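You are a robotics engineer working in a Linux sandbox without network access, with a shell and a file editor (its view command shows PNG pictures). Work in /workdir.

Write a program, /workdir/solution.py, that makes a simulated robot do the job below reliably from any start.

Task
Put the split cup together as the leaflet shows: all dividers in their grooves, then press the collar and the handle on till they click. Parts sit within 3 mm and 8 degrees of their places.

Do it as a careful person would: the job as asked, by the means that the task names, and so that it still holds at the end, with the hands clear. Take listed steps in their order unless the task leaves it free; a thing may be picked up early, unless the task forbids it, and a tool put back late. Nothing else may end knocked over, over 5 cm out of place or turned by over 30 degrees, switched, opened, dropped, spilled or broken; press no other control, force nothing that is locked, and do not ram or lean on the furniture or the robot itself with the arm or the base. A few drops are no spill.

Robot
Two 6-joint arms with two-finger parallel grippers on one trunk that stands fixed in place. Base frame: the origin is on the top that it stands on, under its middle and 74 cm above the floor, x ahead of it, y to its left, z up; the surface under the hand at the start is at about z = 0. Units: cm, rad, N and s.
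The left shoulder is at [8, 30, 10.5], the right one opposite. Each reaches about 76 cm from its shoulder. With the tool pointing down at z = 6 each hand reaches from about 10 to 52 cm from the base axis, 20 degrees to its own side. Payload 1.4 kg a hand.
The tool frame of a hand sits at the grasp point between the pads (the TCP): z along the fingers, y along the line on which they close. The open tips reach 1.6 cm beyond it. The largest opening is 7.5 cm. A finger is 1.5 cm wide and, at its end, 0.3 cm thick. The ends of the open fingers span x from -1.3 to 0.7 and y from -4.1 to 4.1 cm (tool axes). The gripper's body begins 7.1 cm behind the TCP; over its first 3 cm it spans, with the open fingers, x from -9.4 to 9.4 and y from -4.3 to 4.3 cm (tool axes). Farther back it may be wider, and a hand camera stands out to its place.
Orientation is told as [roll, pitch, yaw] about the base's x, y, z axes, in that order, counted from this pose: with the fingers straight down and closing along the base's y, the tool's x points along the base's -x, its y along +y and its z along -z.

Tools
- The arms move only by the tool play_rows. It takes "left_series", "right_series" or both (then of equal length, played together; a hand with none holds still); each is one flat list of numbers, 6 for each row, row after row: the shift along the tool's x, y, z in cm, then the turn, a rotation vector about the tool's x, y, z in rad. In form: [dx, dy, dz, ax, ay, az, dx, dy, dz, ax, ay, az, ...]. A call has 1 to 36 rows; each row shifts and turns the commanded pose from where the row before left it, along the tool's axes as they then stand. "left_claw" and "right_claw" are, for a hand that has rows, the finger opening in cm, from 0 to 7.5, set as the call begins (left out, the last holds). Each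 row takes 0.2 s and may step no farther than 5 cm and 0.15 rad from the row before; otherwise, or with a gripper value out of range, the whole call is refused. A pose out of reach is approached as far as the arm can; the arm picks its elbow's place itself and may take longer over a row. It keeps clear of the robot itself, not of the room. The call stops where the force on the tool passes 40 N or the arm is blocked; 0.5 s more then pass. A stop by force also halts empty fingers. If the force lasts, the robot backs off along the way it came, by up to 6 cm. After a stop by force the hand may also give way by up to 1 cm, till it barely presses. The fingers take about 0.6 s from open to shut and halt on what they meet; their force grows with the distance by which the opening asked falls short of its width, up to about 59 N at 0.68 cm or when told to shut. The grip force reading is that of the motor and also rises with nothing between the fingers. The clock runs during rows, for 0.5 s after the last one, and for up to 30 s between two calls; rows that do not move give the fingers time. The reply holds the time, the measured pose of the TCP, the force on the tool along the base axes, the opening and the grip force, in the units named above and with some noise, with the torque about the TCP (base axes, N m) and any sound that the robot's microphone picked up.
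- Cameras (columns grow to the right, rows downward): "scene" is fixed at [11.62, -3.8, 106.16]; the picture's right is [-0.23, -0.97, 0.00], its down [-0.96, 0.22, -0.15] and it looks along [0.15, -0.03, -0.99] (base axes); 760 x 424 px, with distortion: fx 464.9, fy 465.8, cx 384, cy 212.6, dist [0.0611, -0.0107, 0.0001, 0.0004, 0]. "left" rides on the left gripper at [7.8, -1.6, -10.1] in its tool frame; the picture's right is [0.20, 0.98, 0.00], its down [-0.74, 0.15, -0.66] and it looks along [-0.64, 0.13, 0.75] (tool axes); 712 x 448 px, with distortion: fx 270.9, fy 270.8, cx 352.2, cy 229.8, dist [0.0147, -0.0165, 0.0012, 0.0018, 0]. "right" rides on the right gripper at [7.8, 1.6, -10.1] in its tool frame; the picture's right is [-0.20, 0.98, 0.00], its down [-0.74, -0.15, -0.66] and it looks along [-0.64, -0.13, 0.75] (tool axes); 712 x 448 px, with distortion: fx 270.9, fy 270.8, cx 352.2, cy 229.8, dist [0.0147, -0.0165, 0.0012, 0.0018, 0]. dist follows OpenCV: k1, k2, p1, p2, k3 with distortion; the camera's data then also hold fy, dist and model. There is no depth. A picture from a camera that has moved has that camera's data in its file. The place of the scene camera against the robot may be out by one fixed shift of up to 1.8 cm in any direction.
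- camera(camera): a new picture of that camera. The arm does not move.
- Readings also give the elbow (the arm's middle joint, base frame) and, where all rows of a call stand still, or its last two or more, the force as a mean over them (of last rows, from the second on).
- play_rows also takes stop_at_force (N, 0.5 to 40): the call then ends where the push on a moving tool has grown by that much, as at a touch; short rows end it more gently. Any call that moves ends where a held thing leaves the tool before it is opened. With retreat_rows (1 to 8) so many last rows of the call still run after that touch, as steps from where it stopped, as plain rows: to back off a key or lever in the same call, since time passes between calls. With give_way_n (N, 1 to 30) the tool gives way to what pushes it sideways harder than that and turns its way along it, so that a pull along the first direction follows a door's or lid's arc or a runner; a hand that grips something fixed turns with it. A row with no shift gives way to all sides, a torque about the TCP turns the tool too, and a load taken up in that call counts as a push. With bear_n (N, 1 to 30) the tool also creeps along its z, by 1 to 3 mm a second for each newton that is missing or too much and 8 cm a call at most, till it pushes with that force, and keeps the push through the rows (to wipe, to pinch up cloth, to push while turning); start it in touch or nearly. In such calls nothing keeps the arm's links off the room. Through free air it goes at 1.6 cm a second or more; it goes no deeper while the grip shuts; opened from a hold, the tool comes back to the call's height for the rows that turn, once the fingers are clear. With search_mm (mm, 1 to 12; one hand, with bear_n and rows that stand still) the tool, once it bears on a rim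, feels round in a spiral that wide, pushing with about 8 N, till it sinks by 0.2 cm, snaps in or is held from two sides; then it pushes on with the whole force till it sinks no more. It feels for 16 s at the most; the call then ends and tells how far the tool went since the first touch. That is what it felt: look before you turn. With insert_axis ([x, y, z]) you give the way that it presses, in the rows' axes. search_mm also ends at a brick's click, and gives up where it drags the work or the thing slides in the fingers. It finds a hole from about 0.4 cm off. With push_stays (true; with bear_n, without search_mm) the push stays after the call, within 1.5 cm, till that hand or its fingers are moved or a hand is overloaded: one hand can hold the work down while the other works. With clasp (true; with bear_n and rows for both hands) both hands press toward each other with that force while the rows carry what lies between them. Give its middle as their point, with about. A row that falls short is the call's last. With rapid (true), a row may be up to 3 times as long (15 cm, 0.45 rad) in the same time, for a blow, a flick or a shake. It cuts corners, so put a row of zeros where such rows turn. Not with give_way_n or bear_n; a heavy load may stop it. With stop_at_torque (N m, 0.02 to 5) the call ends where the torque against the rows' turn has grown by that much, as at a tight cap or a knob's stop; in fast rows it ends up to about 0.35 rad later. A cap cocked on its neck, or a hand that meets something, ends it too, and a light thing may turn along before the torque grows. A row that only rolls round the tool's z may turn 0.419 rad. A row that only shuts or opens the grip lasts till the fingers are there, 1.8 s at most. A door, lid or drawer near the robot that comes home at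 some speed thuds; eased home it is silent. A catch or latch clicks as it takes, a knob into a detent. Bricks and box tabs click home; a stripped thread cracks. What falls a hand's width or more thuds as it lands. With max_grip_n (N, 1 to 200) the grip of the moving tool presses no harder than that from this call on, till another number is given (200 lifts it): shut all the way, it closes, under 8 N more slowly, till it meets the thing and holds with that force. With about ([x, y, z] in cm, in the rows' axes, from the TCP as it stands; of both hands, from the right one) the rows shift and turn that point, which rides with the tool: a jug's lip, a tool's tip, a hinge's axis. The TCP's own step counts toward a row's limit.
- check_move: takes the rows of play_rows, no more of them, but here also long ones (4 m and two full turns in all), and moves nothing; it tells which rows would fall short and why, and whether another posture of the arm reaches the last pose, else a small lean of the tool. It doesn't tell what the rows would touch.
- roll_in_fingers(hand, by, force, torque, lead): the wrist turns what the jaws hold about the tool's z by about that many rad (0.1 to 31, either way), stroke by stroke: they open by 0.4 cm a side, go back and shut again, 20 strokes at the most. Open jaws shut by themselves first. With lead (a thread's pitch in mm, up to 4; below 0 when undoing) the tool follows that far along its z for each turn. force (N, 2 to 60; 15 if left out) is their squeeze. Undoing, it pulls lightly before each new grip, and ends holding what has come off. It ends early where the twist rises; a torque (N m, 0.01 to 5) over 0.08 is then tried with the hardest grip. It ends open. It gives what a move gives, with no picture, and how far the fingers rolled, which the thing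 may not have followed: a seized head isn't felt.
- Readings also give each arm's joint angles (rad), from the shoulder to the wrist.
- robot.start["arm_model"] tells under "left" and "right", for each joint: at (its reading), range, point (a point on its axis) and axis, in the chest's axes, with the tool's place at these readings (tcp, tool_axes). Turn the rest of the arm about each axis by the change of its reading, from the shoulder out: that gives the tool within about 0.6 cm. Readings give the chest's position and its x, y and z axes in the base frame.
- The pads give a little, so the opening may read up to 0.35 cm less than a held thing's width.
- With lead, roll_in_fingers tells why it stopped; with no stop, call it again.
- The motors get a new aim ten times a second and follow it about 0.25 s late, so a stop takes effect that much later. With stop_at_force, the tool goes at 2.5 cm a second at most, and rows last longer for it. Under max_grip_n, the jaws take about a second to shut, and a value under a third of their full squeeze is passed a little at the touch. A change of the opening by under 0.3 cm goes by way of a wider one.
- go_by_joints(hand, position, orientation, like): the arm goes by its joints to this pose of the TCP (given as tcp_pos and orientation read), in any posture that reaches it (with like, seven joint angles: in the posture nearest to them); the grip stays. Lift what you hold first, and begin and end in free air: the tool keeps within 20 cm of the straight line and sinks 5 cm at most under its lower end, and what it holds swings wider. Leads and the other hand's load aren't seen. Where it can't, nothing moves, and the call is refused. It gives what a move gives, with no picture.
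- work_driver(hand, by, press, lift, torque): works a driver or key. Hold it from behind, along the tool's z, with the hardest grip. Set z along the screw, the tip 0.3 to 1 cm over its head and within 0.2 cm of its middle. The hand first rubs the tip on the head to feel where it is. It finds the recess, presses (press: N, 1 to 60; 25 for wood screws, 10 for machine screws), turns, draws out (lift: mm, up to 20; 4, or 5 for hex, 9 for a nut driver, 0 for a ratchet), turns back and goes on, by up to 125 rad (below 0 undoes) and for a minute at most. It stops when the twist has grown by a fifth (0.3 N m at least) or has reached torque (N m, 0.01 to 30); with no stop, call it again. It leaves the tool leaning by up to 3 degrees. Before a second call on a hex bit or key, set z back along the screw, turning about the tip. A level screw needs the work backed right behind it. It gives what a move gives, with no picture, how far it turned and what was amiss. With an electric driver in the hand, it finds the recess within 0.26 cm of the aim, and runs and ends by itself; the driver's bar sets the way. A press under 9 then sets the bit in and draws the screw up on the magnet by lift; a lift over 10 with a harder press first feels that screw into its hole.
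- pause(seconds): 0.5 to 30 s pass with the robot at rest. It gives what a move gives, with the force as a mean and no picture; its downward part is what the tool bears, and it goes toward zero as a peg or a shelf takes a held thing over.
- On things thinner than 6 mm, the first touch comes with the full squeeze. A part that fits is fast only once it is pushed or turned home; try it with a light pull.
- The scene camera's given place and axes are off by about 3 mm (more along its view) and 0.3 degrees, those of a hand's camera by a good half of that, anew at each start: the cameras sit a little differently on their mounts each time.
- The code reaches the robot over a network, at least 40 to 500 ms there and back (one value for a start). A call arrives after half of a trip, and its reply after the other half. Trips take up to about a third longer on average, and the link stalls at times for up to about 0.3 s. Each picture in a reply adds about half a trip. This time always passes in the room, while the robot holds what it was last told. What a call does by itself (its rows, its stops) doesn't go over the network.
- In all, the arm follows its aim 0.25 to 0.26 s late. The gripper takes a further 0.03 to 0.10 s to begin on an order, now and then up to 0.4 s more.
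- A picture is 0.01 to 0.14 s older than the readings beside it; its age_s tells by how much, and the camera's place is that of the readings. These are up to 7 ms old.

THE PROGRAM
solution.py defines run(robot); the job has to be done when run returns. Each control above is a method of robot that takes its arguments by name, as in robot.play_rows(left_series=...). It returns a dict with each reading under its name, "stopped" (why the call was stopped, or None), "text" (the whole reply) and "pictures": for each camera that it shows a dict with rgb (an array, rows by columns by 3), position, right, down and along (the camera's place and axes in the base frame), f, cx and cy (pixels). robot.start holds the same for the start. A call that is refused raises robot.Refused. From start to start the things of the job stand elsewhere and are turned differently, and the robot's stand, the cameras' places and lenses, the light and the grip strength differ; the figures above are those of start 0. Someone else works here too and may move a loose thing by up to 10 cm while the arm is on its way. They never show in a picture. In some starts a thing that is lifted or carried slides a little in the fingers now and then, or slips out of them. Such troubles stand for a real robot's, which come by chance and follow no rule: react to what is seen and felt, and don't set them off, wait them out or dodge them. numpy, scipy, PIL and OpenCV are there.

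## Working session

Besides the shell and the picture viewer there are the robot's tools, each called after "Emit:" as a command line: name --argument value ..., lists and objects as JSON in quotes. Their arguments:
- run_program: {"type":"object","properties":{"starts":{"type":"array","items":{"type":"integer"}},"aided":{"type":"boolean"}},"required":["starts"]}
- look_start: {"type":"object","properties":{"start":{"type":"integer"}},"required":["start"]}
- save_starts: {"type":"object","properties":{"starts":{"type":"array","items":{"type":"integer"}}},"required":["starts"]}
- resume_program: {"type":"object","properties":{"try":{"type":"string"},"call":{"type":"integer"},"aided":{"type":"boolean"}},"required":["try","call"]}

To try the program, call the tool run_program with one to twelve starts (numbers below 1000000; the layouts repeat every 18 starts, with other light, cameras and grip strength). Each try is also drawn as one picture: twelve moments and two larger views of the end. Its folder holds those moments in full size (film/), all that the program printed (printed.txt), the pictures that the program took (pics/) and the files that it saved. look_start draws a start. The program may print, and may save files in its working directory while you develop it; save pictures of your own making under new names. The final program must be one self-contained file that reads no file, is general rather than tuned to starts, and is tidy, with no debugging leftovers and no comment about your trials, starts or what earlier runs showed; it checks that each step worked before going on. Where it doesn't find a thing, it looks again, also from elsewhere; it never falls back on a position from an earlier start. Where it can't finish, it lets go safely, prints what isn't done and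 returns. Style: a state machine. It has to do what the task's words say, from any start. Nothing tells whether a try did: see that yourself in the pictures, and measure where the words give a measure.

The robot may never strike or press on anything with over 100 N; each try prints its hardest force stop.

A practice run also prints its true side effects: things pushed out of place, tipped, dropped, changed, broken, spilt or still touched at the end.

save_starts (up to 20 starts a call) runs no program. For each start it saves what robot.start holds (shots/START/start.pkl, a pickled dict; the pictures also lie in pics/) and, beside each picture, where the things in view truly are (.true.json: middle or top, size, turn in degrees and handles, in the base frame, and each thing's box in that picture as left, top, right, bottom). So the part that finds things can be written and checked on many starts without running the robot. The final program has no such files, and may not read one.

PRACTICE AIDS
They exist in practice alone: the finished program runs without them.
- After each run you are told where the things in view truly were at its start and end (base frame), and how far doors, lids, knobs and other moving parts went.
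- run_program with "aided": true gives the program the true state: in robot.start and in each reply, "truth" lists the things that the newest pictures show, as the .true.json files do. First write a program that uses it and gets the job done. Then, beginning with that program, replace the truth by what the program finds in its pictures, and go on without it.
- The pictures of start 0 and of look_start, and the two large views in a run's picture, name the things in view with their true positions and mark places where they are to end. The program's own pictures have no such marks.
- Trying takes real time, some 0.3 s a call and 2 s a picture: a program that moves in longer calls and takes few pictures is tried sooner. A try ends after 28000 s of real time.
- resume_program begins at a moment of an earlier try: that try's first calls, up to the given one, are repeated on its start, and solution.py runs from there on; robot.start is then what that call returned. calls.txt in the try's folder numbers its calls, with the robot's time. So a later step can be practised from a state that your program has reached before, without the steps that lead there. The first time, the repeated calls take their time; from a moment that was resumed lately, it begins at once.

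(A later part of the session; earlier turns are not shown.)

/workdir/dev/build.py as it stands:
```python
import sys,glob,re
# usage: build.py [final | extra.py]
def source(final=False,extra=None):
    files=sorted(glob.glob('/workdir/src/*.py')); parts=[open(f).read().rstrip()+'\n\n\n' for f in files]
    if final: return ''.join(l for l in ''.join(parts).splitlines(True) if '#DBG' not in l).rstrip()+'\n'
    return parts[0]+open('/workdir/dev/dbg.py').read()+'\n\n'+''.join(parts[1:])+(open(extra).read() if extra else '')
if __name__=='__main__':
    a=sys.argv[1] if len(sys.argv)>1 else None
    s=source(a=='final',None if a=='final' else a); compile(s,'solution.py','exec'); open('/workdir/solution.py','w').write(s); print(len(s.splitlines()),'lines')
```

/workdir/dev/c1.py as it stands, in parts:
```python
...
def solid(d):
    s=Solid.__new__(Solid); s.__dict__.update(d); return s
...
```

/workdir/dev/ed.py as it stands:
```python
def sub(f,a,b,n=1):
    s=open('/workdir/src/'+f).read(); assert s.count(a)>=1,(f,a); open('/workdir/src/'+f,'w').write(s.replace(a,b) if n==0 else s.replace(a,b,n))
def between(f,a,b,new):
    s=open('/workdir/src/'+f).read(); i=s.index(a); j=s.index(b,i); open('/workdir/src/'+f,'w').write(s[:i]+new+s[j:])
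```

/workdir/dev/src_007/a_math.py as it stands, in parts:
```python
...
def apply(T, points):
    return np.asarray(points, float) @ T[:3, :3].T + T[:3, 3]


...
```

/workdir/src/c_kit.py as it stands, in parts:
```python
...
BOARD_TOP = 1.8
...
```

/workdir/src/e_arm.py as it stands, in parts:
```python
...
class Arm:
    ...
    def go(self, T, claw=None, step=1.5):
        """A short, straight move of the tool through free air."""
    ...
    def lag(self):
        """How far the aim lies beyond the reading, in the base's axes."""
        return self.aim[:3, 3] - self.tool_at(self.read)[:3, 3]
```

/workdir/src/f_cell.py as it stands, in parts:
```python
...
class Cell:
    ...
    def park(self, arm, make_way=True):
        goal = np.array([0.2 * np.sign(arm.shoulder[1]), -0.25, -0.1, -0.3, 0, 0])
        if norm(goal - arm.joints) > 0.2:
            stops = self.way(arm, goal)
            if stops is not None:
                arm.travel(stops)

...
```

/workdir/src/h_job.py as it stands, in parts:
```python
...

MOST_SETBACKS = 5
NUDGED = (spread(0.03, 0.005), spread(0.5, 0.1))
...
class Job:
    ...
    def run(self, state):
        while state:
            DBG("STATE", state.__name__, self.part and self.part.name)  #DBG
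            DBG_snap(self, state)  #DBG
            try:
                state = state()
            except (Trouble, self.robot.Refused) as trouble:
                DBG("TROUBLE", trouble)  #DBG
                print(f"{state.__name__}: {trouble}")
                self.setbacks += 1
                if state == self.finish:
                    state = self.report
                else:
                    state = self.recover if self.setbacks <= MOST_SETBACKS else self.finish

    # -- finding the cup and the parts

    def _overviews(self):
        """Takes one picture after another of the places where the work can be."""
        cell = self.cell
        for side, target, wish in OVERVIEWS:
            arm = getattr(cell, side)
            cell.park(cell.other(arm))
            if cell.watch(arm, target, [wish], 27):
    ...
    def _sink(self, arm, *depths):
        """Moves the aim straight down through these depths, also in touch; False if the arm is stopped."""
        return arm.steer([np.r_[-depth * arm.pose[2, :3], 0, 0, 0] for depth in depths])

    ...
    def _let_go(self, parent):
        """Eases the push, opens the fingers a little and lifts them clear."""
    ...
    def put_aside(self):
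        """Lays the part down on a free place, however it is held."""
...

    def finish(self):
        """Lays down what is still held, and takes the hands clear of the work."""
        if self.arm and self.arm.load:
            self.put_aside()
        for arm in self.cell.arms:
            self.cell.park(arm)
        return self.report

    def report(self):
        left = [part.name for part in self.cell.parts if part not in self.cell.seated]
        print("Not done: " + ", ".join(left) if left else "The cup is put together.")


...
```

```bash
cd /workdir; cat src/d_view.py; cat dev/ed.py dev/resume.py; ls runs/010_start20; cat runs/010_start20/printed.txt | head -20
```

```text
# ---------------------------------------------------------------- pictures

DICE = np.random.default_rng(1)


@dataclass
class Fit:
    pose: np.ndarray
    cov: np.ndarray
    share: float
    count: int
    misfit: float = 0.0

    @property
    def merit(self):
        """The share of the model's edges that were found, less for few edges and for straying from the prior."""
        return self.share * self.count / (self.count + 8) - 0.006 * max(0.0, self.misfit - 12)


class View:
    """One picture. Poses are given in the camera's frame; `frame` is the camera's pose as read."""

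    EDGE = 0.012

    def __init__(self, picture):
        self.rgb = picture["rgb"]
        self.size = np.array(self.rgb.shape[1::-1])
        u, _, v = np.linalg.svd(np.c_[picture["right"], picture["down"], picture["along"]])
        self.frame = pose(picture["position"], u @ v)
        self.focal = np.array([picture["f"], picture.get("fy", picture["f"])])
        self.centre = np.array([picture["cx"], picture["cy"]])
        self.dist = np.array(picture.get("dist", np.zeros(5)), float)
        r, g, b = np.moveaxis(self.rgb.astype(np.float32), 2, 0)
        grey = 0.3 * r + 0.5 * g + 0.2 * b
        self.level = cv2.GaussianBlur(grey, (0, 0), 2.5) + 0.15 * float(np.median(grey))
        self.channels = {"light": grey, "dark": -np.maximum.reduce([r, g, b]), "teal": (g + b) / 2 - r, "pink": (r + b) / 2 - g}
        self.blockers = []
        self._responses = {}

    def project(self, points):
        x, y = np.moveaxis(points[..., :2] / np.maximum(points[..., 2:], 1e-3), -1, 0)
        k1, k2, p1, p2, k3 = self.dist
        r2 = np.minimum(x * x + y * y, 3.0)
        gain = 1 + r2 * (k1 + r2 * (k2 + r2 * k3))
        u = x * gain + 2 * p1 * x * y + p2 * (r2 + 2 * x * x)
        v = y * gain + p1 * (r2 + 2 * y * y) + 2 * p2 * x * y
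        return np.stack([u, v], axis=-1) * self.focal + self.centre

    def rays(self, pixels):
        K = np.array([[self.focal[0], 0, self.centre[0]], [0, self.focal[1], self.centre[1]], [0, 0, 1]])
        flat = cv2.undistortPoints(np.array(pixels, float).reshape(-1, 1, 2), K, self.dist)[:, 0]
        return np.c_[flat, np.ones(len(flat))]

    def open_to_view(self, points, others=(), border=3):
        """Which points lie in the picture and are not behind the hand or the other solids."""
        pixels = self.project(points)
        seen = (points[:, 2] > 1) & np.all((pixels > border) & (pixels < self.size - 1 - border), axis=1)
        for solid, T, grow in [*self.blockers, *others]:
            back = inv(T)
            seen[seen] = ~solid.hides(back[:3, 3], apply(back, points[seen]), grow)
        return seen

    def edges(self, solid, T, others=(), stride=1):
        """The solid's visible edge points: indices, pixels, and normals toward the falling channel."""
        eye, lighter = inv(T)[:3, 3], solid.lighter(self.frame[2, :3] @ T[:3, :3])
        facing = np.einsum("nkj,nj->nk", solid.normals, unit(eye - solid.points))
        outline = (facing[:, 0] > 0) != (facing[:, 1] > 0)
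        crease = (facing.min(1) > 0) & (np.abs(lighter) > 0.12)
        index = np.flatnonzero(outline | crease)[::stride]
        index = index[self.open_to_view(apply(T, solid.points[index]), others)]
        outward = unit(solid.normals[index].sum(1))
        beside = solid.points[index] + 0.01 * outward
        depth = np.where(outline[index, None] & (solid.shade != "light"), 3.0, 1.0)
        index = index[~solid.hides(eye, eye + (beside - eye) * depth)]
        points = solid.points[index]
        side = np.where((lighter[index, None] > 0) == (solid.shade == "light"), solid.normals[index, 1], solid.normals[index, 0])
        away = np.where(outline[index, None], solid.normals[index].sum(1), side)
        pixels = self.project(apply(T, points))
        along = self.project(apply(T, points + 0.01 * solid.tangents[index])) - pixels
        across = unit(along)[:, ::-1] * [1, -1]
        sign = np.sum((self.project(apply(T, points + 0.01 * away)) - pixels) * across, axis=1)
        foreshortened = norm(np.cross(solid.tangents[index], unit(eye - points)), axis=1)
        kept = 1.15 * foreshortened > 0.2 + 0.8 * (0.618 * index % 1)
        return index[kept], pixels[kept], (across * np.sign(sign)[:, None])[kept]

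    def group_edges(self, members, T, others=(), stride=1):
        for k, (solid, place) in enumerate(members):
            if solid.shade:
                rest = [(s, T @ p, 0.0) for s, p in members[:k] + members[k + 1:]]
                index, pixels, across = self.edges(solid, T @ place, [*others, *rest], stride)
                if len(index):
                    yield solid, place, index, pixels, across

    def measure(self, shade, pixels, across, reach):
        """Offset and strength of the best edge within `reach` pixels along each normal."""
        offsets = np.arange(-reach - 1.5, reach + 1.6, 0.5)
        sideways = across[:, ::-1] * [1, -1]
        grid = pixels[:, None] + offsets[:, None] * across[:, None]
        profile = sum(cv2.remap(self.channels[shade], (grid + s * sideways[:, None]).astype(np.float32), None,
                                cv2.INTER_CUBIC, borderMode=cv2.BORDER_REPLICATE) for s in (-1, 0, 1)) / 3
        fall = (profile[:, :-4] + profile[:, 1:-3] - profile[:, 3:-1] - profile[:, 4:]) / 3
        level = cv2.remap(self.level, grid[:, 3:-3].astype(np.float32), None, cv2.INTER_LINEAR,
                          borderMode=cv2.BORDER_REPLICATE)
        before, at, after = fall[:, :-2], fall[:, 1:-1], fall[:, 2:]
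        contrast = np.where((at >= before) & (at > after), at / level, 0)
        merit = np.minimum(contrast, 0.15) * np.exp(-0.5 * (offsets[3:-3] / (0.8 * reach)) ** 2)
        best = np.arange(len(pixels)), merit.argmax(1)
        curve = np.minimum(before[best] - 2 * at[best] + after[best], -1e-6)
        fine = np.clip(0.5 * (before[best] - after[best]) / curve, -0.5, 0.5)
        return offsets[3:-3][best[1]] + 0.5 * fine, contrast[best]

    def _linearise(self, members, T, others, reach):
        rows = []
        for solid, place, index, pixels, across in self.group_edges(members, T, others):
            offset, strength = self.measure(solid.shade, pixels, across, reach)
            rows.append(np.c_[apply(place, solid.points[index]), across, pixels + across * offset[:, None], strength])
        return np.vstack(rows) if rows else np.zeros((0, 8))

    def fit(self, members, prior, cov, start=None, others=(), reaches=(6, 4, 2.5, 1.5)):
        """Fits a rigid group of (solid, place) to the picture, weighed against the prior pose."""
        T, weight = prior if start is None else start, inv(cov)
        result = Fit(T, cov, 0.0, 0)
        for reach in reaches:
            rows = self._linearise(members, T, others, reach)
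            if len(rows) < 8:
                return Fit(T, cov, 0.0, len(rows))
            points, across, target, strength = rows[:, :3], rows[:, 3:5], rows[:, 5:7], rows[:, 7]
            trust = np.clip((strength - self.EDGE) / 0.06, 0, 1)
            for width in reach * np.array([0.8, 0.55, 0.4, 0.3]):
                seen = apply(T, points)
                error = np.sum((target - self.project(seen)) * across, axis=1)
                pull = np.c_[across * self.focal, -np.sum(across * self.focal * seen[:, :2], axis=1) / seen[:, 2]]
                pull = pull / seen[:, 2:] @ T[:3, :3]
                jacobian = np.c_[pull, np.cross(points, pull)]
                w = trust / (1 + (error / width) ** 2) ** 2 / (1.0 + 0.3 * reach) ** 2
                normal = jacobian.T @ (jacobian * w[:, None]) + weight
                away = twist_between(prior, T)
                T = nudge(T, np.linalg.solve(normal, jacobian.T @ (w * error) - weight @ away))
            hit = np.clip((strength - self.EDGE) / 0.02, 0, 1) * np.exp(-0.5 * (error / 0.9) ** 2)
            result = Fit(T, inv(normal), float(hit.mean()), len(rows), float(away @ weight @ away))
        return result

    def has_shade(self, solid, T, others):
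        """Whether the picture has more of the solid's shade within its edges than it has on the whole."""
        _, pixels, across = self.edges(solid, T, others)
        u, v = np.round(pixels - 2 * across).astype(int).T
        channel = self.channels[solid.shade]
        return len(u) > 0 and np.median(channel[v, u]) > np.median(channel)

    def _response(self, shade, scale):
        """How well each place of the reduced picture suits an edge, for 16 directions."""
        if (shade, scale) not in self._responses:
            smooth = cv2.GaussianBlur(self.channels[shade], (0, 0), 0.8)
            gx, gy = (cv2.Sobel(smooth, cv2.CV_32F, *d) / (8 * self.level) for d in ((1, 0), (0, 1)))
            size = np.hypot(gx, gy) + 1e-6
            maps = []
            for angle in np.arange(16) * pi / 8:
                agree = np.clip(-(gx * np.cos(angle) + gy * np.sin(angle)) / size, 0, 1) ** 6
                wide = cv2.dilate((agree * np.clip((size - self.EDGE) / 0.05, 0, 1)).astype(np.float32),
                                  np.ones((scale + 1, scale + 1)))
                maps.append(cv2.GaussianBlur(wide, (0, 0), 0.6 * scale)[::scale, ::scale])
            self._responses[shade, scale] = np.pad(np.array(maps), ((0, 0), (64, 64), (64, 64)))
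        return self._responses[shade, scale]

    def slide(self, members, T, reach, others=(), scale=2, stride=3):
        """Slides the group's outline over the picture; gives the best score and the pose turned there."""
        half = min(int(reach / scale), 63)
        total, count, middle = 0.0, 0, []
        for solid, _, _, pixels, across in self.group_edges(members, T, others, stride):
            windows = np.lib.stride_tricks.sliding_window_view(
                self._response(solid.shade, scale), (2 * half + 1, 2 * half + 1), axis=(1, 2))
            u, v = (np.round(pixels / scale).astype(int) + 64 - half).T
            direction = np.round(np.arctan2(across[:, 1], across[:, 0]) * 8 / pi).astype(int) % 16
            total = total + windows[direction, v, u].sum(0)
            count += len(pixels)
            middle += list(pixels)
        if count < 8:
            return 0.0, T
        v, u = np.unravel_index(np.argmax(total), total.shape)
        middle = np.mean(middle, axis=0)
        a, b = unit(self.rays([middle, middle + scale * np.array([u - half, v - half])]))
        return total[v, u] / (count + 8), pose(R=rot(np.cross(a, b))) @ T

    def locate(self, members, prior, cov, others=()):
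        """Like `fit`, but first searches as widely as the prior is unsure."""
        corners = np.vstack([apply(place, box(*np.c_[solid.low, solid.high].ravel())) for solid, place in members])
        draws = [nudge(prior, twist) for twist in DICE.multivariate_normal(np.zeros(6), cov, 24)]
        moves = np.array([self.project(apply(T, corners)) for T in draws]) - self.project(apply(prior, corners))
        blur = np.median(norm(moves, axis=2))
        warp = np.median(norm(moves - np.median(moves, axis=1, keepdims=True), axis=2))
        best = self.fit(members, prior, cov, others=others, reaches=(6, 4, 2.5, 1.5)[int(blur < 1.5):])
        if blur > 2.5:
            tries = [prior] + draws[:int(max(0, 5 * warp - 5))]
            slid = sorted((self.slide(members, T, 3 * blur + 6, others) for T in tries), key=lambda s: -s[0])
            fits = [self.fit(members, prior, cov, T, others, (6, 5, 4, 2.5, 1.5)) for _, T in slid[:3]]
            best = max([best] + fits, key=lambda fit: fit.merit)
        return best

    def blobs(self, shade, grid, size, others, count):
        """The points of a regular grid around which the picture has most of this shade, at this size in cells."""
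        points = grid.reshape(-1, 3)
        seen = self.open_to_view(points, others).reshape(grid.shape[:2]).astype(np.float32)
        values = cv2.remap(cv2.blur(self.channels[shade], (3, 3)), self.project(grid).astype(np.float32), None, cv2.INTER_LINEAR)
        near, far = (cv2.GaussianBlur(values * seen, (0, 0), s) / (cv2.GaussianBlur(seen, (0, 0), s) + 1e-3)
                     for s in (size, 2.2 * size))
        contrast = (near - far) * cv2.GaussianBlur(seen, (0, 0), size)
        peaks = np.flatnonzero((contrast >= cv2.dilate(contrast, np.ones((9, 9)))) & (contrast > 0.5))
        return points[peaks[np.argsort(-contrast.ravel()[peaks])[:count]]]


def sub(f,a,b,n=1):
    s=open('/workdir/src/'+f).read(); assert s.count(a)>=1,(f,a); open('/workdir/src/'+f,'w').write(s.replace(a,b) if n==0 else s.replace(a,b,n))
def between(f,a,b,new):
    s=open('/workdir/src/'+f).read(); i=s.index(a); j=s.index(b,i); open('/workdir/src/'+f,'w').write(s[:i]+new+s[j:])
import sys,glob,base64,zlib,os; sys.path.insert(0,'/workdir/dev'); from build import source
# usage: resume.py run call [state] [python file or code run after restore]
fs=sorted(glob.glob(f'/workdir/runs/{sys.argv[1]}/snaps/{int(sys.argv[2]):04d}_{sys.argv[3] if len(sys.argv)>3 else ""}*.pkl')); print(fs)
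p=sys.argv[4] if len(sys.argv)>4 else ''
if os.path.exists(p): p=open(p).read()
s=source()+f'\nSNAP={base64.b64encode(zlib.compress(open(fs[-1],"rb").read()))!r}\nPATCH={p!r}\n'
open('/workdir/solution.py','w').write(s)
calls.pkl
calls.txt
film
film.png
fits
log.txt
pics
printed.txt
snaps
solution.py
lower: the first short divider is not in the hand as it should be
The cup is put together.
```

```bash
cd /workdir/dev; cat > /tmp/e.py <<'EOF'
import sys; sys.path.insert(0,'/workdir/dev')
from ed import *
sub('h_job.py','MOST_SETBACKS = 5','MOST_SETBACKS = 7')
between('h_job.py','                if state == self.finish:','    # -- finding the cup','''                if state in (self.give_up, self.finish):
                    state = self.finish if state == self.give_up else self.report
                else:
                    state = self.recover if self.setbacks <= MOST_SETBACKS else self.give_up

''')
between('h_job.py','    def finish(self):','    def report(self):','''    def give_up(self):
        """Lays what is still held on a free place or, failing that, lowers it where it is and lets go."""
        arm = self.arm
        try:
            if arm and arm.load:
                self.put_aside()
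        finally:
            if arm and arm.load:
                height = apply(self.part.pose, self.part.kind.solid.corners)[:, 2].min() - BOARD_TOP
                while height > 0 and arm.lag[2] > -1.0 and self._sink(arm, 0.25, 0.5, 0.5):
                    height -= 0.5
                self._let_go(self.cell.board)
        return self.finish

    def finish(self):
        """Takes the hands clear of the work."""
        for arm in self.cell.arms:
            self.cell.park(arm)
        return self.report

''')
EOF
python3 /tmp/e.py; python3 build.py
```

```text
2001 lines
```

Emit:
run_program --starts '[36,37,39,41]' --aided true

```text
start 36: the program ran to its end; ended at 637 s after 312 calls; force stops 0; side effects: none; picture: runs/011_start36/film.png
truly, at the start (base frame, cm): tall divider middle [26.5, 6.0, 7.2], turned -90.0 degrees; tall divider middle [33.5, 18.0, 7.2], turned -90.0 degrees; short divider middle [26.5, 18.0, 6.3], turned -90.0 degrees; short divider middle [33.5, 6.0, 6.3], turned -90.0 degrees; spout collar middle [38.0, -35.1, 2.7], turned -168.0 degrees; cup handle middle [47.3, -14.1, 2.6], turned 137.0 degrees; split cup middle [29.5, -9.1, 5.3], turned -90.0 degrees; divider board middle [35.5, -8.0, 3.4], turned -90.0 degrees; folded teal painting shirt middle [38.0, 56.5, 3.1], turned -89.0 degrees; folded teal painting shirt middle [39.0, 56.9, 1.0], turned -91.0 degrees; split cup leaflet middle [63.1, -10.8, 13.3], turned -90.0 degrees; red long-sleeved shirt middle [11.2, 57.4, 2.5]
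truly, at the end (base frame, cm): tall divider middle [30.3, -8.0, 7.6], turned -90.0 degrees; tall divider middle [28.6, -8.0, 7.6], turned -90.0 degrees; short divider middle [27.0, -8.0, 6.7], turned -90.0 degrees; short divider middle [32.0, -8.0, 6.7], turned -90.0 degrees; spout collar middle [29.5, -6.6, 8.7], turned -90.0 degrees; cup handle middle [29.5, -15.4, 5.4], turned -90.0 degrees; folded teal painting shirt middle [38.0, 56.5, 3.1], turned -89.0 degrees; split cup middle [29.5, -9.0, 5.3], turned -90.0 degrees; divider board middle [35.5, -8.0, 3.4], turned -90.0 degrees; red long-sleeved shirt middle [11.2, 57.4, 2.5]; split cup leaflet middle [63.1, -10.8, 13.3], turned -90.0 degrees
hand_over: the handle is no longer where it was
The cup is put together.

start 37: the program ran to its end; ended at 715 s after 357 calls; force stops 0; side effects: none; picture: runs/011_start37/film.png
truly, at the start (base frame, cm): tall divider middle [26.5, 6.0, 7.2], turned -90.0 degrees; tall divider middle [33.5, 18.0, 7.2], turned -90.0 degrees; short divider middle [26.5, 18.0, 6.3], turned -90.0 degrees; short divider middle [33.5, 6.0, 6.3], turned -90.0 degrees; spout collar middle [29.8, -24.7, 2.7], turned 135.0 degrees; cup handle middle [42.7, 9.4, 2.6], turned -104.0 degrees; split cup middle [29.5, -9.1, 5.3], turned -90.0 degrees; divider board middle [35.5, -8.0, 3.4], turned -90.0 degrees; folded teal painting shirt middle [38.0, 56.5, 3.1], turned -89.0 degrees; folded teal painting shirt middle [39.0, 56.9, 1.0], turned -91.0 degrees; split cup leaflet middle [63.0, -8.0, 13.3], turned -90.0 degrees; red long-sleeved shirt middle [11.2, 57.4, 2.5]
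truly, at the end (base frame, cm): tall divider middle [30.4, -8.0, 7.6], turned -90.0 degrees; tall divider middle [28.7, -8.0, 7.6], turned -90.0 degrees; short divider middle [27.0, -8.0, 6.7], turned -90.0 degrees; short divider middle [32.1, -8.0, 6.7], turned -90.0 degrees; spout collar middle [29.5, -6.7, 8.7], turned -90.0 degrees; cup handle middle [29.5, -15.4, 5.4], turned -90.0 degrees; folded teal painting shirt middle [38.0, 56.5, 3.1], turned -89.0 degrees; split cup middle [29.5, -9.1, 5.3], turned -90.0 degrees; divider board middle [35.5, -8.0, 3.4], turned -90.0 degrees; red long-sleeved shirt middle [11.2, 57.4, 2.5]
bring: the left arm found no free way
The cup is put together.

start 39: the program ran to its end; ended at 756 s after 354 calls; force stops 0; side effects: none; picture: runs/011_start39/film.png
truly, at the start (base frame, cm): tall divider middle [26.5, 16.0, 7.2], turned -90.0 degrees; tall divider middle [33.5, 28.0, 7.2], turned -90.0 degrees; short divider middle [26.5, 28.0, 6.3], turned -90.0 degrees; short divider middle [33.5, 16.0, 6.3], turned -90.0 degrees; spout collar middle [24.6, -22.3, 2.7], turned 135.0 degrees; cup handle middle [47.7, 4.5, 2.6], turned -131.0 degrees; divider board middle [35.5, 2.0, 3.4], turned -90.0 degrees; split cup middle [29.5, 0.9, 5.3], turned -90.0 degrees; split cup leaflet middle [63.0, 2.0, 13.3], turned -90.0 degrees; folded teal painting shirt middle [38.0, 66.5, 3.1], turned -89.0 degrees; folded teal painting shirt middle [39.0, 66.9, 1.0], turned -91.0 degrees
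truly, at the end (base frame, cm): tall divider middle [30.3, 2.0, 7.6], turned -90.0 degrees; tall divider middle [28.6, 2.0, 7.6], turned -90.0 degrees; short divider middle [26.9, 2.0, 6.7], turned -90.0 degrees; short divider middle [32.0, 2.0, 6.7], turned -90.0 degrees; spout collar middle [29.5, 3.3, 8.7], turned -90.0 degrees; cup handle middle [29.4, -5.4, 5.4], turned -90.0 degrees; folded teal painting shirt middle [38.0, 66.5, 3.1], turned -89.0 degrees; split cup middle [29.5, 0.9, 5.3], turned -90.0 degrees; divider board middle [35.5, 2.0, 3.4], turned -90.0 degrees
hand_over: the right arm found no free way
hand_over: the right arm found no free way
hand_over: the right arm found no free way
hand_over: the right arm found no free way
hand_over: the right arm found no free way
The cup is put together.

start 41: the program ran to its end; ended at 750 s after 300 calls; force stops 0; side effects: none; picture: runs/011_start41/film.png
truly, at the start (base frame, cm): tall divider middle [26.5, 6.0, 7.2], turned -90.0 degrees; tall divider middle [33.5, 18.0, 7.2], turned -90.0 degrees; short divider middle [26.5, 18.0, 6.3], turned -90.0 degrees; short divider middle [33.5, 6.0, 6.3], turned -90.0 degrees; spout collar middle [22.2, -24.6, 2.7], turned -21.0 degrees; cup handle middle [36.7, -34.0, 2.6], turned -91.0 degrees; split cup middle [29.5, -9.1, 5.3], turned -90.0 degrees; divider board middle [35.5, -8.0, 3.4], turned -90.0 degrees; folded teal painting shirt middle [38.0, 56.5, 3.1], turned -89.0 degrees; folded teal painting shirt middle [39.0, 56.9, 1.0], turned -91.0 degrees; split cup leaflet middle [63.0, -8.0, 13.3], turned -90.0 degrees; red long-sleeved shirt middle [11.2, 57.4, 2.5]
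truly, at the end (base frame, cm): tall divider middle [30.4, -8.0, 7.6], turned -90.0 degrees; tall divider middle [28.6, -8.0, 7.6], turned -90.0 degrees; short divider middle [27.0, -8.0, 6.7], turned -90.0 degrees; short divider middle [32.0, -8.0, 6.7], turned -90.0 degrees; spout collar middle [29.5, -6.7, 8.7], turned -90.0 degrees; cup handle middle [29.5, -15.4, 5.4], turned -90.0 degrees; folded teal painting shirt middle [38.0, 56.5, 3.1], turned -89.0 degrees; split cup middle [29.5, -9.1, 5.3], turned -90.0 degrees; divider board middle [35.5, -8.0, 3.4], turned -90.0 degrees; red long-sleeved shirt middle [11.2, 57.4, 2.5]; split cup leaflet middle [63.0, -8.0, 13.3], turned -90.0 degrees
bring: the left arm found no free way
bring: the left arm found no free way
bring: the left arm found no free way
The cup is put together.
```

```bash
cd /workdir/dev; for r in 011_start36 011_start37 011_start39 011_start41; do echo == $r; grep -n 'TROUBLE\|PLAN\|STATE set_down\|STATE draw_back\|STATE press\|snap\|!!' ../runs/$r/log.txt | sed 's/  */ /g; s/\[ /[/g' | cut -c1-200; done
```

```text
== 011_start36
47:[29 123s] PLAN right w0.28 at[0.3 0. 10.7] z[0. 0.5 -0.9] x[-0. -0.9 -0.5] room0.26 c0.2 | seat right w0.28 at[0.3 0. 10.7] z[0. 0.5 -0.9] x[-0. -0.9 -0.5] room0.31 c0.2 | meet None | spot None
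98:[70 181s] PLAN left w0.28 at[-0.3 0. 10.7] z[-0. -0.5 -0.9] x[0. 0.9 -0.5] room0.31 c0.1 | seat left w0.28 at[-0.3 0. 10.7] z[0. -0.5 -0.9] x[-0. 0.9 -0.5] room0.22 c0.6 | meet None | spot None
138:[102 234s] STATE draw_back second tall divider
175:[124 255s] PLAN left w0.28 at[-0.3 0. 8.9] z[0. -0.5 -0.9] x[-0. 0.9 -0.5] room0.30 c0.1 | seat left w0.28 at[-0.3 0. 8.9] z[0. -0.5 -0.9] x[-0. 0.9 -0.5] room0.21 c1.1 | meet None | spot None
229:[160 306s] PLAN left w0.28 at[-0.3 0. 8.9] z[0. -0.5 -0.9] x[-0. 0.9 -0.5] room0.37 c0.1 | seat left w0.28 at[-0.3 0. 8.9] z[0. -0.5 -0.9] x[-0. 0.9 -0.5] room0.25 c1.0 | meet None | spot None
283:[197 362s] PLAN right w0.87 at[0.2 -4.4 2.2] z[0.3 0.1 -0.9] x[-0.9 -0.2 -0.3] room0.38 c0.2 | seat right w0.87 at[0.2 -4.4 2.2] z[-0. 0.3 -0.9] x[0. -0.9 -0.3] room0.34 c0.8 | meet None | spot No
317:[220 409s] !! right None ['heard: snap']
328:[225 412s] PLAN right w4.96 at[2. 1.2 0.2] z[0.2 0.2 -1. ] x[-0.7 -0.7 -0.3] room0.18 c1.1 | seat left w1.6 at[1.6 0. 1.6] z[0. -0.5 -0.9] x[-0. 0.9 -0.5] room0.17 c1.2 | meet [26. -3. 23.] | spot
339:[242 456s] TROUBLE the handle is no longer where it was
344:[247 470s] PLAN right w4.96 at[2. 1.3 0.2] z[-0.3 0.9 -0.4] x[0.5 -0.2 -0.8] room0.32 c0.0 | seat None | meet None | spot [31. -26. 3.]
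345:[247 470s] STATE set_down handle
351:[255 507s] PLAN right w1.28 at[3.8 1. -3.7] z[-0. 0. -1.] x[0. 1. 0.] room0.41 c0.1 | seat left w1.6 at[1.6 0. 1.6] z[0. -0.5 -0.9] x[-0. 0.9 -0.5] room0.17 c1.2 | meet [26. 11. 19.] | spot None
397:[306 620s] !! left None ['heard: snap']
== 011_start37
50:[31 141s] PLAN right w0.28 at[0.3 0. 10.7] z[-0. 0.5 -0.9] x[0. -0.9 -0.5] room0.25 c0.2 | seat right w0.28 at[0.3 0. 10.7] z[-0. 0.5 -0.9] x[0. -0.9 -0.5] room0.30 c0.2 | meet None | spot None
82:[60 197s] STATE draw_back first tall divider
124:[82 222s] PLAN left w0.28 at[-0.3 0. 10.7] z[0. -0.5 -0.9] x[-0. 0.9 -0.5] room0.31 c0.1 | seat left w0.28 at[-0.3 0. 10.7] z[0. -0.5 -0.9] x[-0. 0.9 -0.5] room0.22 c0.7 | meet None | spot None
135:[94 250s] TROUBLE the left arm found no free way
141:[98 262s] PLAN left w0.28 at[-0.3 0. 10.6] z[0. -0.5 -0.9] x[-0. 0.9 -0.5] room0.29 c0.0 | seat left w0.28 at[-0.3 0. 10.6] z[0. -0.5 -0.9] x[-0. 0.9 -0.5] room0.22 c0.7 | meet None | spot None
186:[124 306s] PLAN left w0.28 at[-0.3 0. 8.9] z[0. -0.5 -0.9] x[-0. 0.9 -0.5] room0.30 c0.1 | seat left w0.28 at[-0.3 0. 8.9] z[0. -0.5 -0.9] x[-0. 0.9 -0.5] room0.21 c1.1 | meet None | spot None
226:[160 361s] STATE draw_back first short divider
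244:[169 370s] STATE draw_back first short divider
262:[178 384s] STATE draw_back first short divider
304:[205 416s] PLAN left w0.28 at[-0.3 0. 8.9] z[0. -0.5 -0.9] x[-0. 0.9 -0.5] room0.37 c0.1 | seat left w0.28 at[-0.3 0. 8.9] z[0. -0.5 -0.9] x[-0. 0.9 -0.5] room0.24 c1.0 | meet None | spot None
358:[241 483s] PLAN right w0.87 at[-0.1 4.4 2.1] z[0.1 -0.1 -1. ] x[-0.7 0.7 -0.2] room0.42 c0.2 | seat right w0.87 at[-0.1 4.4 2.1] z[-0. 0.2 -1. ] x[0. -1. -0.2] room0.24 c0.9 | meet None | spot Non
391:[270 552s] !! right None ['heard: snap']
402:[275 557s] PLAN left w1.28 at[3.8 1.2 -3.5] z[0.2 -0. -1. ] x[-1. 0.2 -0.2] room0.18 c0.4 | seat right w1.6 at[2.1 0. 1.6] z[-0. 0.3 -0.9] x[0. -0.9 -0.3] room0.34 c0.5 | meet [23. 12. 14.] | spot
450:[327 663s] STATE draw_back handle
471:[337 675s] STATE draw_back handle
493:[351 698s] !! right None ['heard: snap']
== 011_start39
47:[29 130s] PLAN left w0.28 at[-0.3 0. 10.7] z[-0. -0.5 -0.9] x[-0. 0.9 -0.5] room0.35 c0.1 | seat left w0.28 at[-0.3 0. 10.7] z[-0. -0.5 -0.9] x[-0. 0.9 -0.5] room0.27 c0.2 | meet None | spot None
82:[56 178s] STATE draw_back first tall divider
124:[84 211s] PLAN left w0.28 at[-0.1 0. 10.7] z[-0. -0.3 -0.9] x[0. 0.9 -0.3] room0.18 c0.6 | seat None | meet None | spot [31. 22. 2.]
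134:[95 234s] STATE set_down second tall divider
140:[103 256s] PLAN left w0.28 at[-0.3 0. 10.7] z[0.5 0. -0.9] x[-0.9 0. -0.5] room0.37 c0.1 | seat left w0.28 at[-0.3 0. 10.7] z[-0. -0.5 -0.9] x[-0. 0.9 -0.5] room0.28 c0.5 | meet None | spot None
194:[135 310s] PLAN left w0.28 at[-0.3 0. 8.9] z[-0. -0.5 -0.9] x[-0. 0.9 -0.5] room0.31 c0.1 | seat left w0.28 at[-0.3 0. 8.9] z[-0. -0.5 -0.9] x[-0. 0.9 -0.5] room0.27 c1.0 | meet None | spot None
249:[173 367s] PLAN left w0.28 at[-0.3 0. 8.9] z[0. -0.5 -0.9] x[-0. 0.9 -0.5] room0.19 c0.5 | seat left w0.28 at[-0.3 0. 8.9] z[-0. -0.5 -0.9] x[-0. 0.9 -0.5] room0.31 c0.9 | meet None | spot None
303:[206 423s] PLAN right w0.87 at[0.2 -4.4 2.2] z[0.2 -0.2 -0.9] x[-0.7 0.7 -0.3] room0.39 c0.2 | seat right w0.87 at[0.2 -4.4 2.2] z[-0. 0.3 -0.9] x[0. -0.9 -0.3] room0.26 c0.9 | meet None | spot No
336:[233 485s] !! right None ['heard: snap']
347:[238 489s] PLAN left w4.96 at[2. 1.2 0.4] z[0.2 -0.2 -1. ] x[-0.7 0.6 -0.3] room0.15 c0.8 | seat right w1.6 at[2.4 0. 1.6] z[-0. 0.5 -0.9] x[0. -0.9 -0.5] room0.32 c0.5 | meet [24. -8. 14.] | spot
360:[253 530s] TROUBLE the right arm found no free way
366:[257 544s] PLAN left w4.96 at[2. 1.2 0.4] z[-0.1 -0.4 -0.9] x[-0.8 -0.5 0.3] room0.23 c0.0 | seat right w1.6 at[2.4 0. 1.6] z[-0. 0.5 -0.9] x[0. -0.9 -0.5] room0.32 c0.5 | meet [24. -8. 14.] | spo
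370:[259 548s] TROUBLE the right arm found no free way
376:[263 562s] PLAN left w4.96 at[2. 1.2 0.4] z[-0.1 -0.4 -0.9] x[-0.8 -0.5 0.3] room0.22 c0.0 | seat right w1.6 at[2.4 0. 1.6] z[-0. 0.5 -0.9] x[0. -0.9 -0.5] room0.32 c0.5 | meet [24. -8. 14.] | spo
380:[265 566s] TROUBLE the right arm found no free way
386:[269 580s] PLAN left w4.96 at[2. 1.2 0.4] z[-0.1 -0.4 -0.9] x[-0.8 -0.5 0.3] room0.23 c0.0 | seat right w1.6 at[2.4 0. 1.6] z[-0. 0.5 -0.9] x[0. -0.9 -0.5] room0.32 c0.5 | meet [24. -8. 14.] | spo
390:[271 584s] TROUBLE the right arm found no free way
396:[275 597s] PLAN left w4.96 at[2. 1.1 0.4] z[-0.1 -0.4 -0.9] x[-0.8 -0.5 0.2] room0.22 c0.0 | seat right w1.6 at[2.4 0. 1.6] z[-0. 0.5 -0.9] x[0. -0.9 -0.5] room0.32 c0.5 | meet [24. -8. 14.] | spo
400:[277 600s] TROUBLE the right arm found no free way
406:[281 613s] PLAN left w4.96 at[2. 1.1 0.4] z[-0.1 -0.4 -0.9] x[-0.8 -0.5 0.2] room0.22 c0.0 | seat right w1.6 at[2.4 0. 1.6] z[-0. 0.5 -0.9] x[0. -0.9 -0.5] room0.32 c0.5 | meet [29. 12. 17.] | spo
447:[320 701s] STATE draw_back handle
468:[330 714s] STATE draw_back handle
494:[348 739s] !! right None ['heard: snap']
== 011_start41
48:[29 137s] PLAN right w0.28 at[0.3 0. 10.7] z[-0. 0.5 -0.9] x[0. -0.9 -0.5] room0.26 c0.2 | seat right w0.28 at[0.3 0. 10.7] z[-0. 0.5 -0.9] x[0. -0.9 -0.5] room0.31 c0.2 | meet None | spot None
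99:[63 206s] PLAN left w0.28 at[-0.3 0. 10.7] z[-0. -0.5 -0.9] x[-0. 0.9 -0.5] room0.31 c0.1 | seat left w0.28 at[-0.3 0. 10.7] z[0. -0.5 -0.9] x[-0. 0.9 -0.5] room0.22 c0.7 | meet None | spot None
144:[100 283s] STATE draw_back second tall divider
162:[110 296s] STATE draw_back second tall divider
199:[129 331s] PLAN left w0.28 at[-0.3 0. 8.9] z[-0. -0.5 -0.9] x[-0. 0.9 -0.5] room0.29 c0.1 | seat left w0.28 at[-0.3 0. 8.9] z[0. -0.5 -0.9] x[-0. 0.9 -0.5] room0.21 c1.1 | meet None | spot None
253:[165 397s] PLAN left w0.28 at[-0.3 0. 8.9] z[-0. -0.5 -0.9] x[-0. 0.9 -0.5] room0.37 c0.1 | seat left w0.28 at[-0.3 0. 8.9] z[0. -0.5 -0.9] x[-0. 0.9 -0.5] room0.25 c1.0 | meet None | spot None
307:[200 466s] PLAN left w0.87 at[-1.9 4.4 2.2] z[0.5 -0.2 -0.9] x[-0.8 0.3 -0.5] room0.11 c1.4 | seat left w0.87 at[-1.9 4.4 2.2] z[-0. -0.5 -0.9] x[-0. 0.9 -0.5] room0.22 c1.1 | meet None | spot Non
318:[211 498s] TROUBLE the left arm found no free way
324:[215 512s] PLAN left w0.87 at[-2. 4.4 2.2] z[0.5 -0.2 -0.9] x[-0.8 0.3 -0.5] room0.09 c0.0 | seat left w0.87 at[-2. 4.4 2.2] z[0. -0.5 -0.9] x[-0. 0.9 -0.5] room0.22 c0.6 | meet None | spot None
326:[215 512s] TROUBLE the left arm found no free way
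332:[219 523s] PLAN left w0.87 at[-2. 4.4 2.2] z[0.5 -0.2 -0.9] x[-0.8 0.3 -0.5] room0.09 c0.0 | seat left w0.87 at[-2. 4.4 2.2] z[0. -0.5 -0.9] x[-0. 0.9 -0.5] room0.22 c0.6 | meet None | spot None
334:[219 523s] TROUBLE the left arm found no free way
340:[223 533s] PLAN left w0.87 at[-2. 4.4 2.2] z[0.5 -0.2 -0.9] x[-0.8 0.3 -0.5] room0.09 c0.0 | seat left w0.87 at[-2. 4.4 2.2] z[0. -0.5 -0.9] x[-0. 0.9 -0.5] room0.22 c0.6 | meet None | spot None
367:[237 577s] !! left None ['heard: snap']
378:[242 582s] PLAN right w1.28 at[3.8 1. -3.7] z[-0. 0. -1.] x[-1. 0. 0.] room0.27 c0.2 | seat left w1.6 at[1.6 0. 1.6] z[-0. -0.5 -0.9] x[-0. 0.9 -0.5] room0.17 c1.2 | meet [32. 11. 15.] | spot None
424:[294 730s] !! left None ['heard: snap']
```

```bash
cd /workdir/dev; cat replay.py; ls ../runs/011_start37/snaps | sed -n 10,25p | tr '\n' ' '; echo; ls ../runs/011_start39/snaps | awk -F_ '$1>=236 && $1<=290' | tr '\n' ' '; echo;  ls ../runs/011_start41/snaps | awk -F_ '$1>=200 && $1<=230' | tr '\n' ' '; ./lg 011_start36 228 256 all
```

```text
import sys,pickle,os,time; sys.path.insert(0,'/workdir/dev'); from build import source
import cv2
class End(BaseException): pass
class Replay:
    class Refused(Exception): pass
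    def __init__(s,d,stop=10**9):
        s.start,s.log=pickle.load(open(d+'/calls.pkl','rb')); s.i=0; s.stop=stop
        s.start=s.dec(s.start)
    def dec(s,r):
        r=dict(r)
        if r.get('pictures'): r['pictures']={c:dict(p,rgb=cv2.imdecode(p['png'],1)) for c,p in r['pictures'].items()}
        return r
    def __getattr__(s,name):
        def call(**k):
            if s.i>=min(len(s.log),s.stop): raise End('end')
            n,a,r=s.log[s.i]
            if n!=name or a.get('camera')!=k.get('camera') or (('left_series' in a)!=('left_series' in k)): raise End(f'diverged at {s.i}: {n} {list(a)} vs {name} {list(k)}')
            s.i+=1; return s.dec(r)
        return call
def replay(d,stop=10**9,current=False,verbose=False):
    """gives (globals, job) after replaying; with the run's own code unless current"""
    d=os.path.abspath(d); G={'__name__':'builtins'}; exec(compile(source() if current else open(d+'/solution.py').read(),'sol','exec'),G)
    os.makedirs('/tmp/w',exist_ok=True); os.chdir('/tmp/w'); os.system('rm -rf fits log.txt'); G['_D'].save=False; G['_D'].verbose=verbose
    job=G['Job'](G['DBG_Robot'](Replay(d,stop)))
    try: job.run(job.survey)
    except End as e: print('replay:',e)
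    G['_D'].verbose=True
    return G,job
def from_snap(d,call,state='',stop=10**9,current=False,verbose=False,hook=None,run=True):
    import glob
    d=os.path.abspath(d); G={'__name__':'builtins'}; exec(compile(source() if current else open(d+'/solution.py').read(),'sol','exec'),G)
    os.makedirs('/tmp/w',exist_ok=True); os.chdir('/tmp/w'); os.system('rm -rf fits log.txt'); G['_D'].save=False; G['_D'].verbose=verbose
    if hook: hook(G)
    R=Replay(d,stop); f=sorted(glob.glob(f'{d}/snaps/{call:04d}_{state}*.pkl'))[-1]
    first=int(open(d+'/log.txt').readline()[1:].split()[0]); R.i=call-first; R.stop=stop-first
    job,st=G['DBG_restore'](G['DBG_Robot'](R),open(f,'rb').read())
    if current:
        for a in job.cell.arms:
            if not hasattr(a,'mean_mount'): a.mean_mount=a.mount; a.pictures=0
    if run:
        try: job.run(st)
        except End as e: print('replay:',e)
    G['_D'].verbose=True
    return G,job
0063_align.pkl 0069_engage.pkl 0072_lower.pkl 0080_check.pkl 0082_choose.pkl 0082_make_plan.pkl 0082_pick.pkl 0094_bring.pkl 0094_recover.pkl 0098_bring.pkl 0098_make_plan.pkl 0105_align.pkl 0110_engage.pkl 0113_lower.pkl 0122_check.pkl 0124_choose.pkl 
0236_check.pkl 0238_choose.pkl 0238_make_plan.pkl 0238_pick.pkl 0251_hand_over.pkl 0253_recover.pkl 0257_hand_over.pkl 0257_make_plan.pkl 0259_recover.pkl 0263_hand_over.pkl 0263_make_plan.pkl 0265_recover.pkl 0269_hand_over.pkl 0269_make_plan.pkl 0271_recover.pkl 0275_hand_over.pkl 0275_make_plan.pkl 0277_recover.pkl 0281_hand_over.pkl 0281_make_plan.pkl 
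0200_choose.pkl 0200_make_plan.pkl 0200_pick.pkl 0211_bring.pkl 0211_recover.pkl 0215_bring.pkl 0215_make_plan.pkl 0215_recover.pkl 0219_bring.pkl 0219_make_plan.pkl 0219_recover.pkl 0223_bring.pkl 0223_make_plan.pkl 0230_align.pkl [228] r:handle merit .67 n 134 mis 1 [.25 -.24 -.26] [.5 .3 .2] 
[233] r:handle merit .72 n 145 mis 2 [.23 -.01 .17] [.4 .2 .] 
[236] grasped [.01 -. .04 . . -.] right lag [-.09 .02 -.01] F [-2.58, -1.46, .44] open 4.92 grip 58.6
[237] lifted right lag [.35 -.01 .77] F [-2.7, -.5, -.5] open 4.92 grip 58.9
[238] r:handle merit .72 n 133 mis 0 [-.01 -.09 -.05] [2.9 .1 .5] 
[238] STATE hand_over handle
[240] r:handle merit .69 n 133 mis 0 [. -.01 -.02] [.2 .1 .3] 
[242] l:cup merit .61 n 626 mis 0 [.18 -.02 .05] [. -. -.3] 
[242] l:handle merit .40 n 88 mis 0 [-.08 .07 -.14] [.2 -.2 -.] REJ
[242] TROUBLE the handle is no longer where it was
[242] STATE recover handle
[244] l:cup merit .64 n 610 mis 1 [-.03 .08 -.09] [-.1 .1 .] 
[247] r:handle merit .70 n 133 mis 0 [. -.01 -.01] [.1 .1 .2] 
[247] STATE make_plan handle
[247] PLAN right w4.96 at[2. 1.3 .2] z[-.3 .9 -.4] x[.5 -.2 -.8] room0.32 c0.0 | seat None | meet None | spot [31. -26. 3.]
[247] STATE set_down handle
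[249] r:cup merit .51 n 94 mis 0 [.12 .08 -.05] [-.1 -.1 -.3] 
[249] r:handle merit .79 n 133 mis 0 [. -.02 .01] [-. -. .1] 
[251] set down [.12 .18 .11 -. -.01 .] right lag [.12 -.1 -.69] F [1.0, -.2, 8.2] open 4.88 grip 59.2
[255] r:handle merit .78 n 145 mis 2 [-.03 -.24 -.26] [-.8 -1.1 .3] 
[255] STATE make_plan handle
[255] PLAN right w1.28 at[3.8 1. -3.7] z[-. . -1.] x[. 1. .] room0.41 c0.1 | seat left w1.6 at[1.6 . 1.6] z[. -.5 -.9] x[-. .9 -.5] room0.17 c1.2 | meet [26. 11. 19.] | s
[255] STATE pick handle
```

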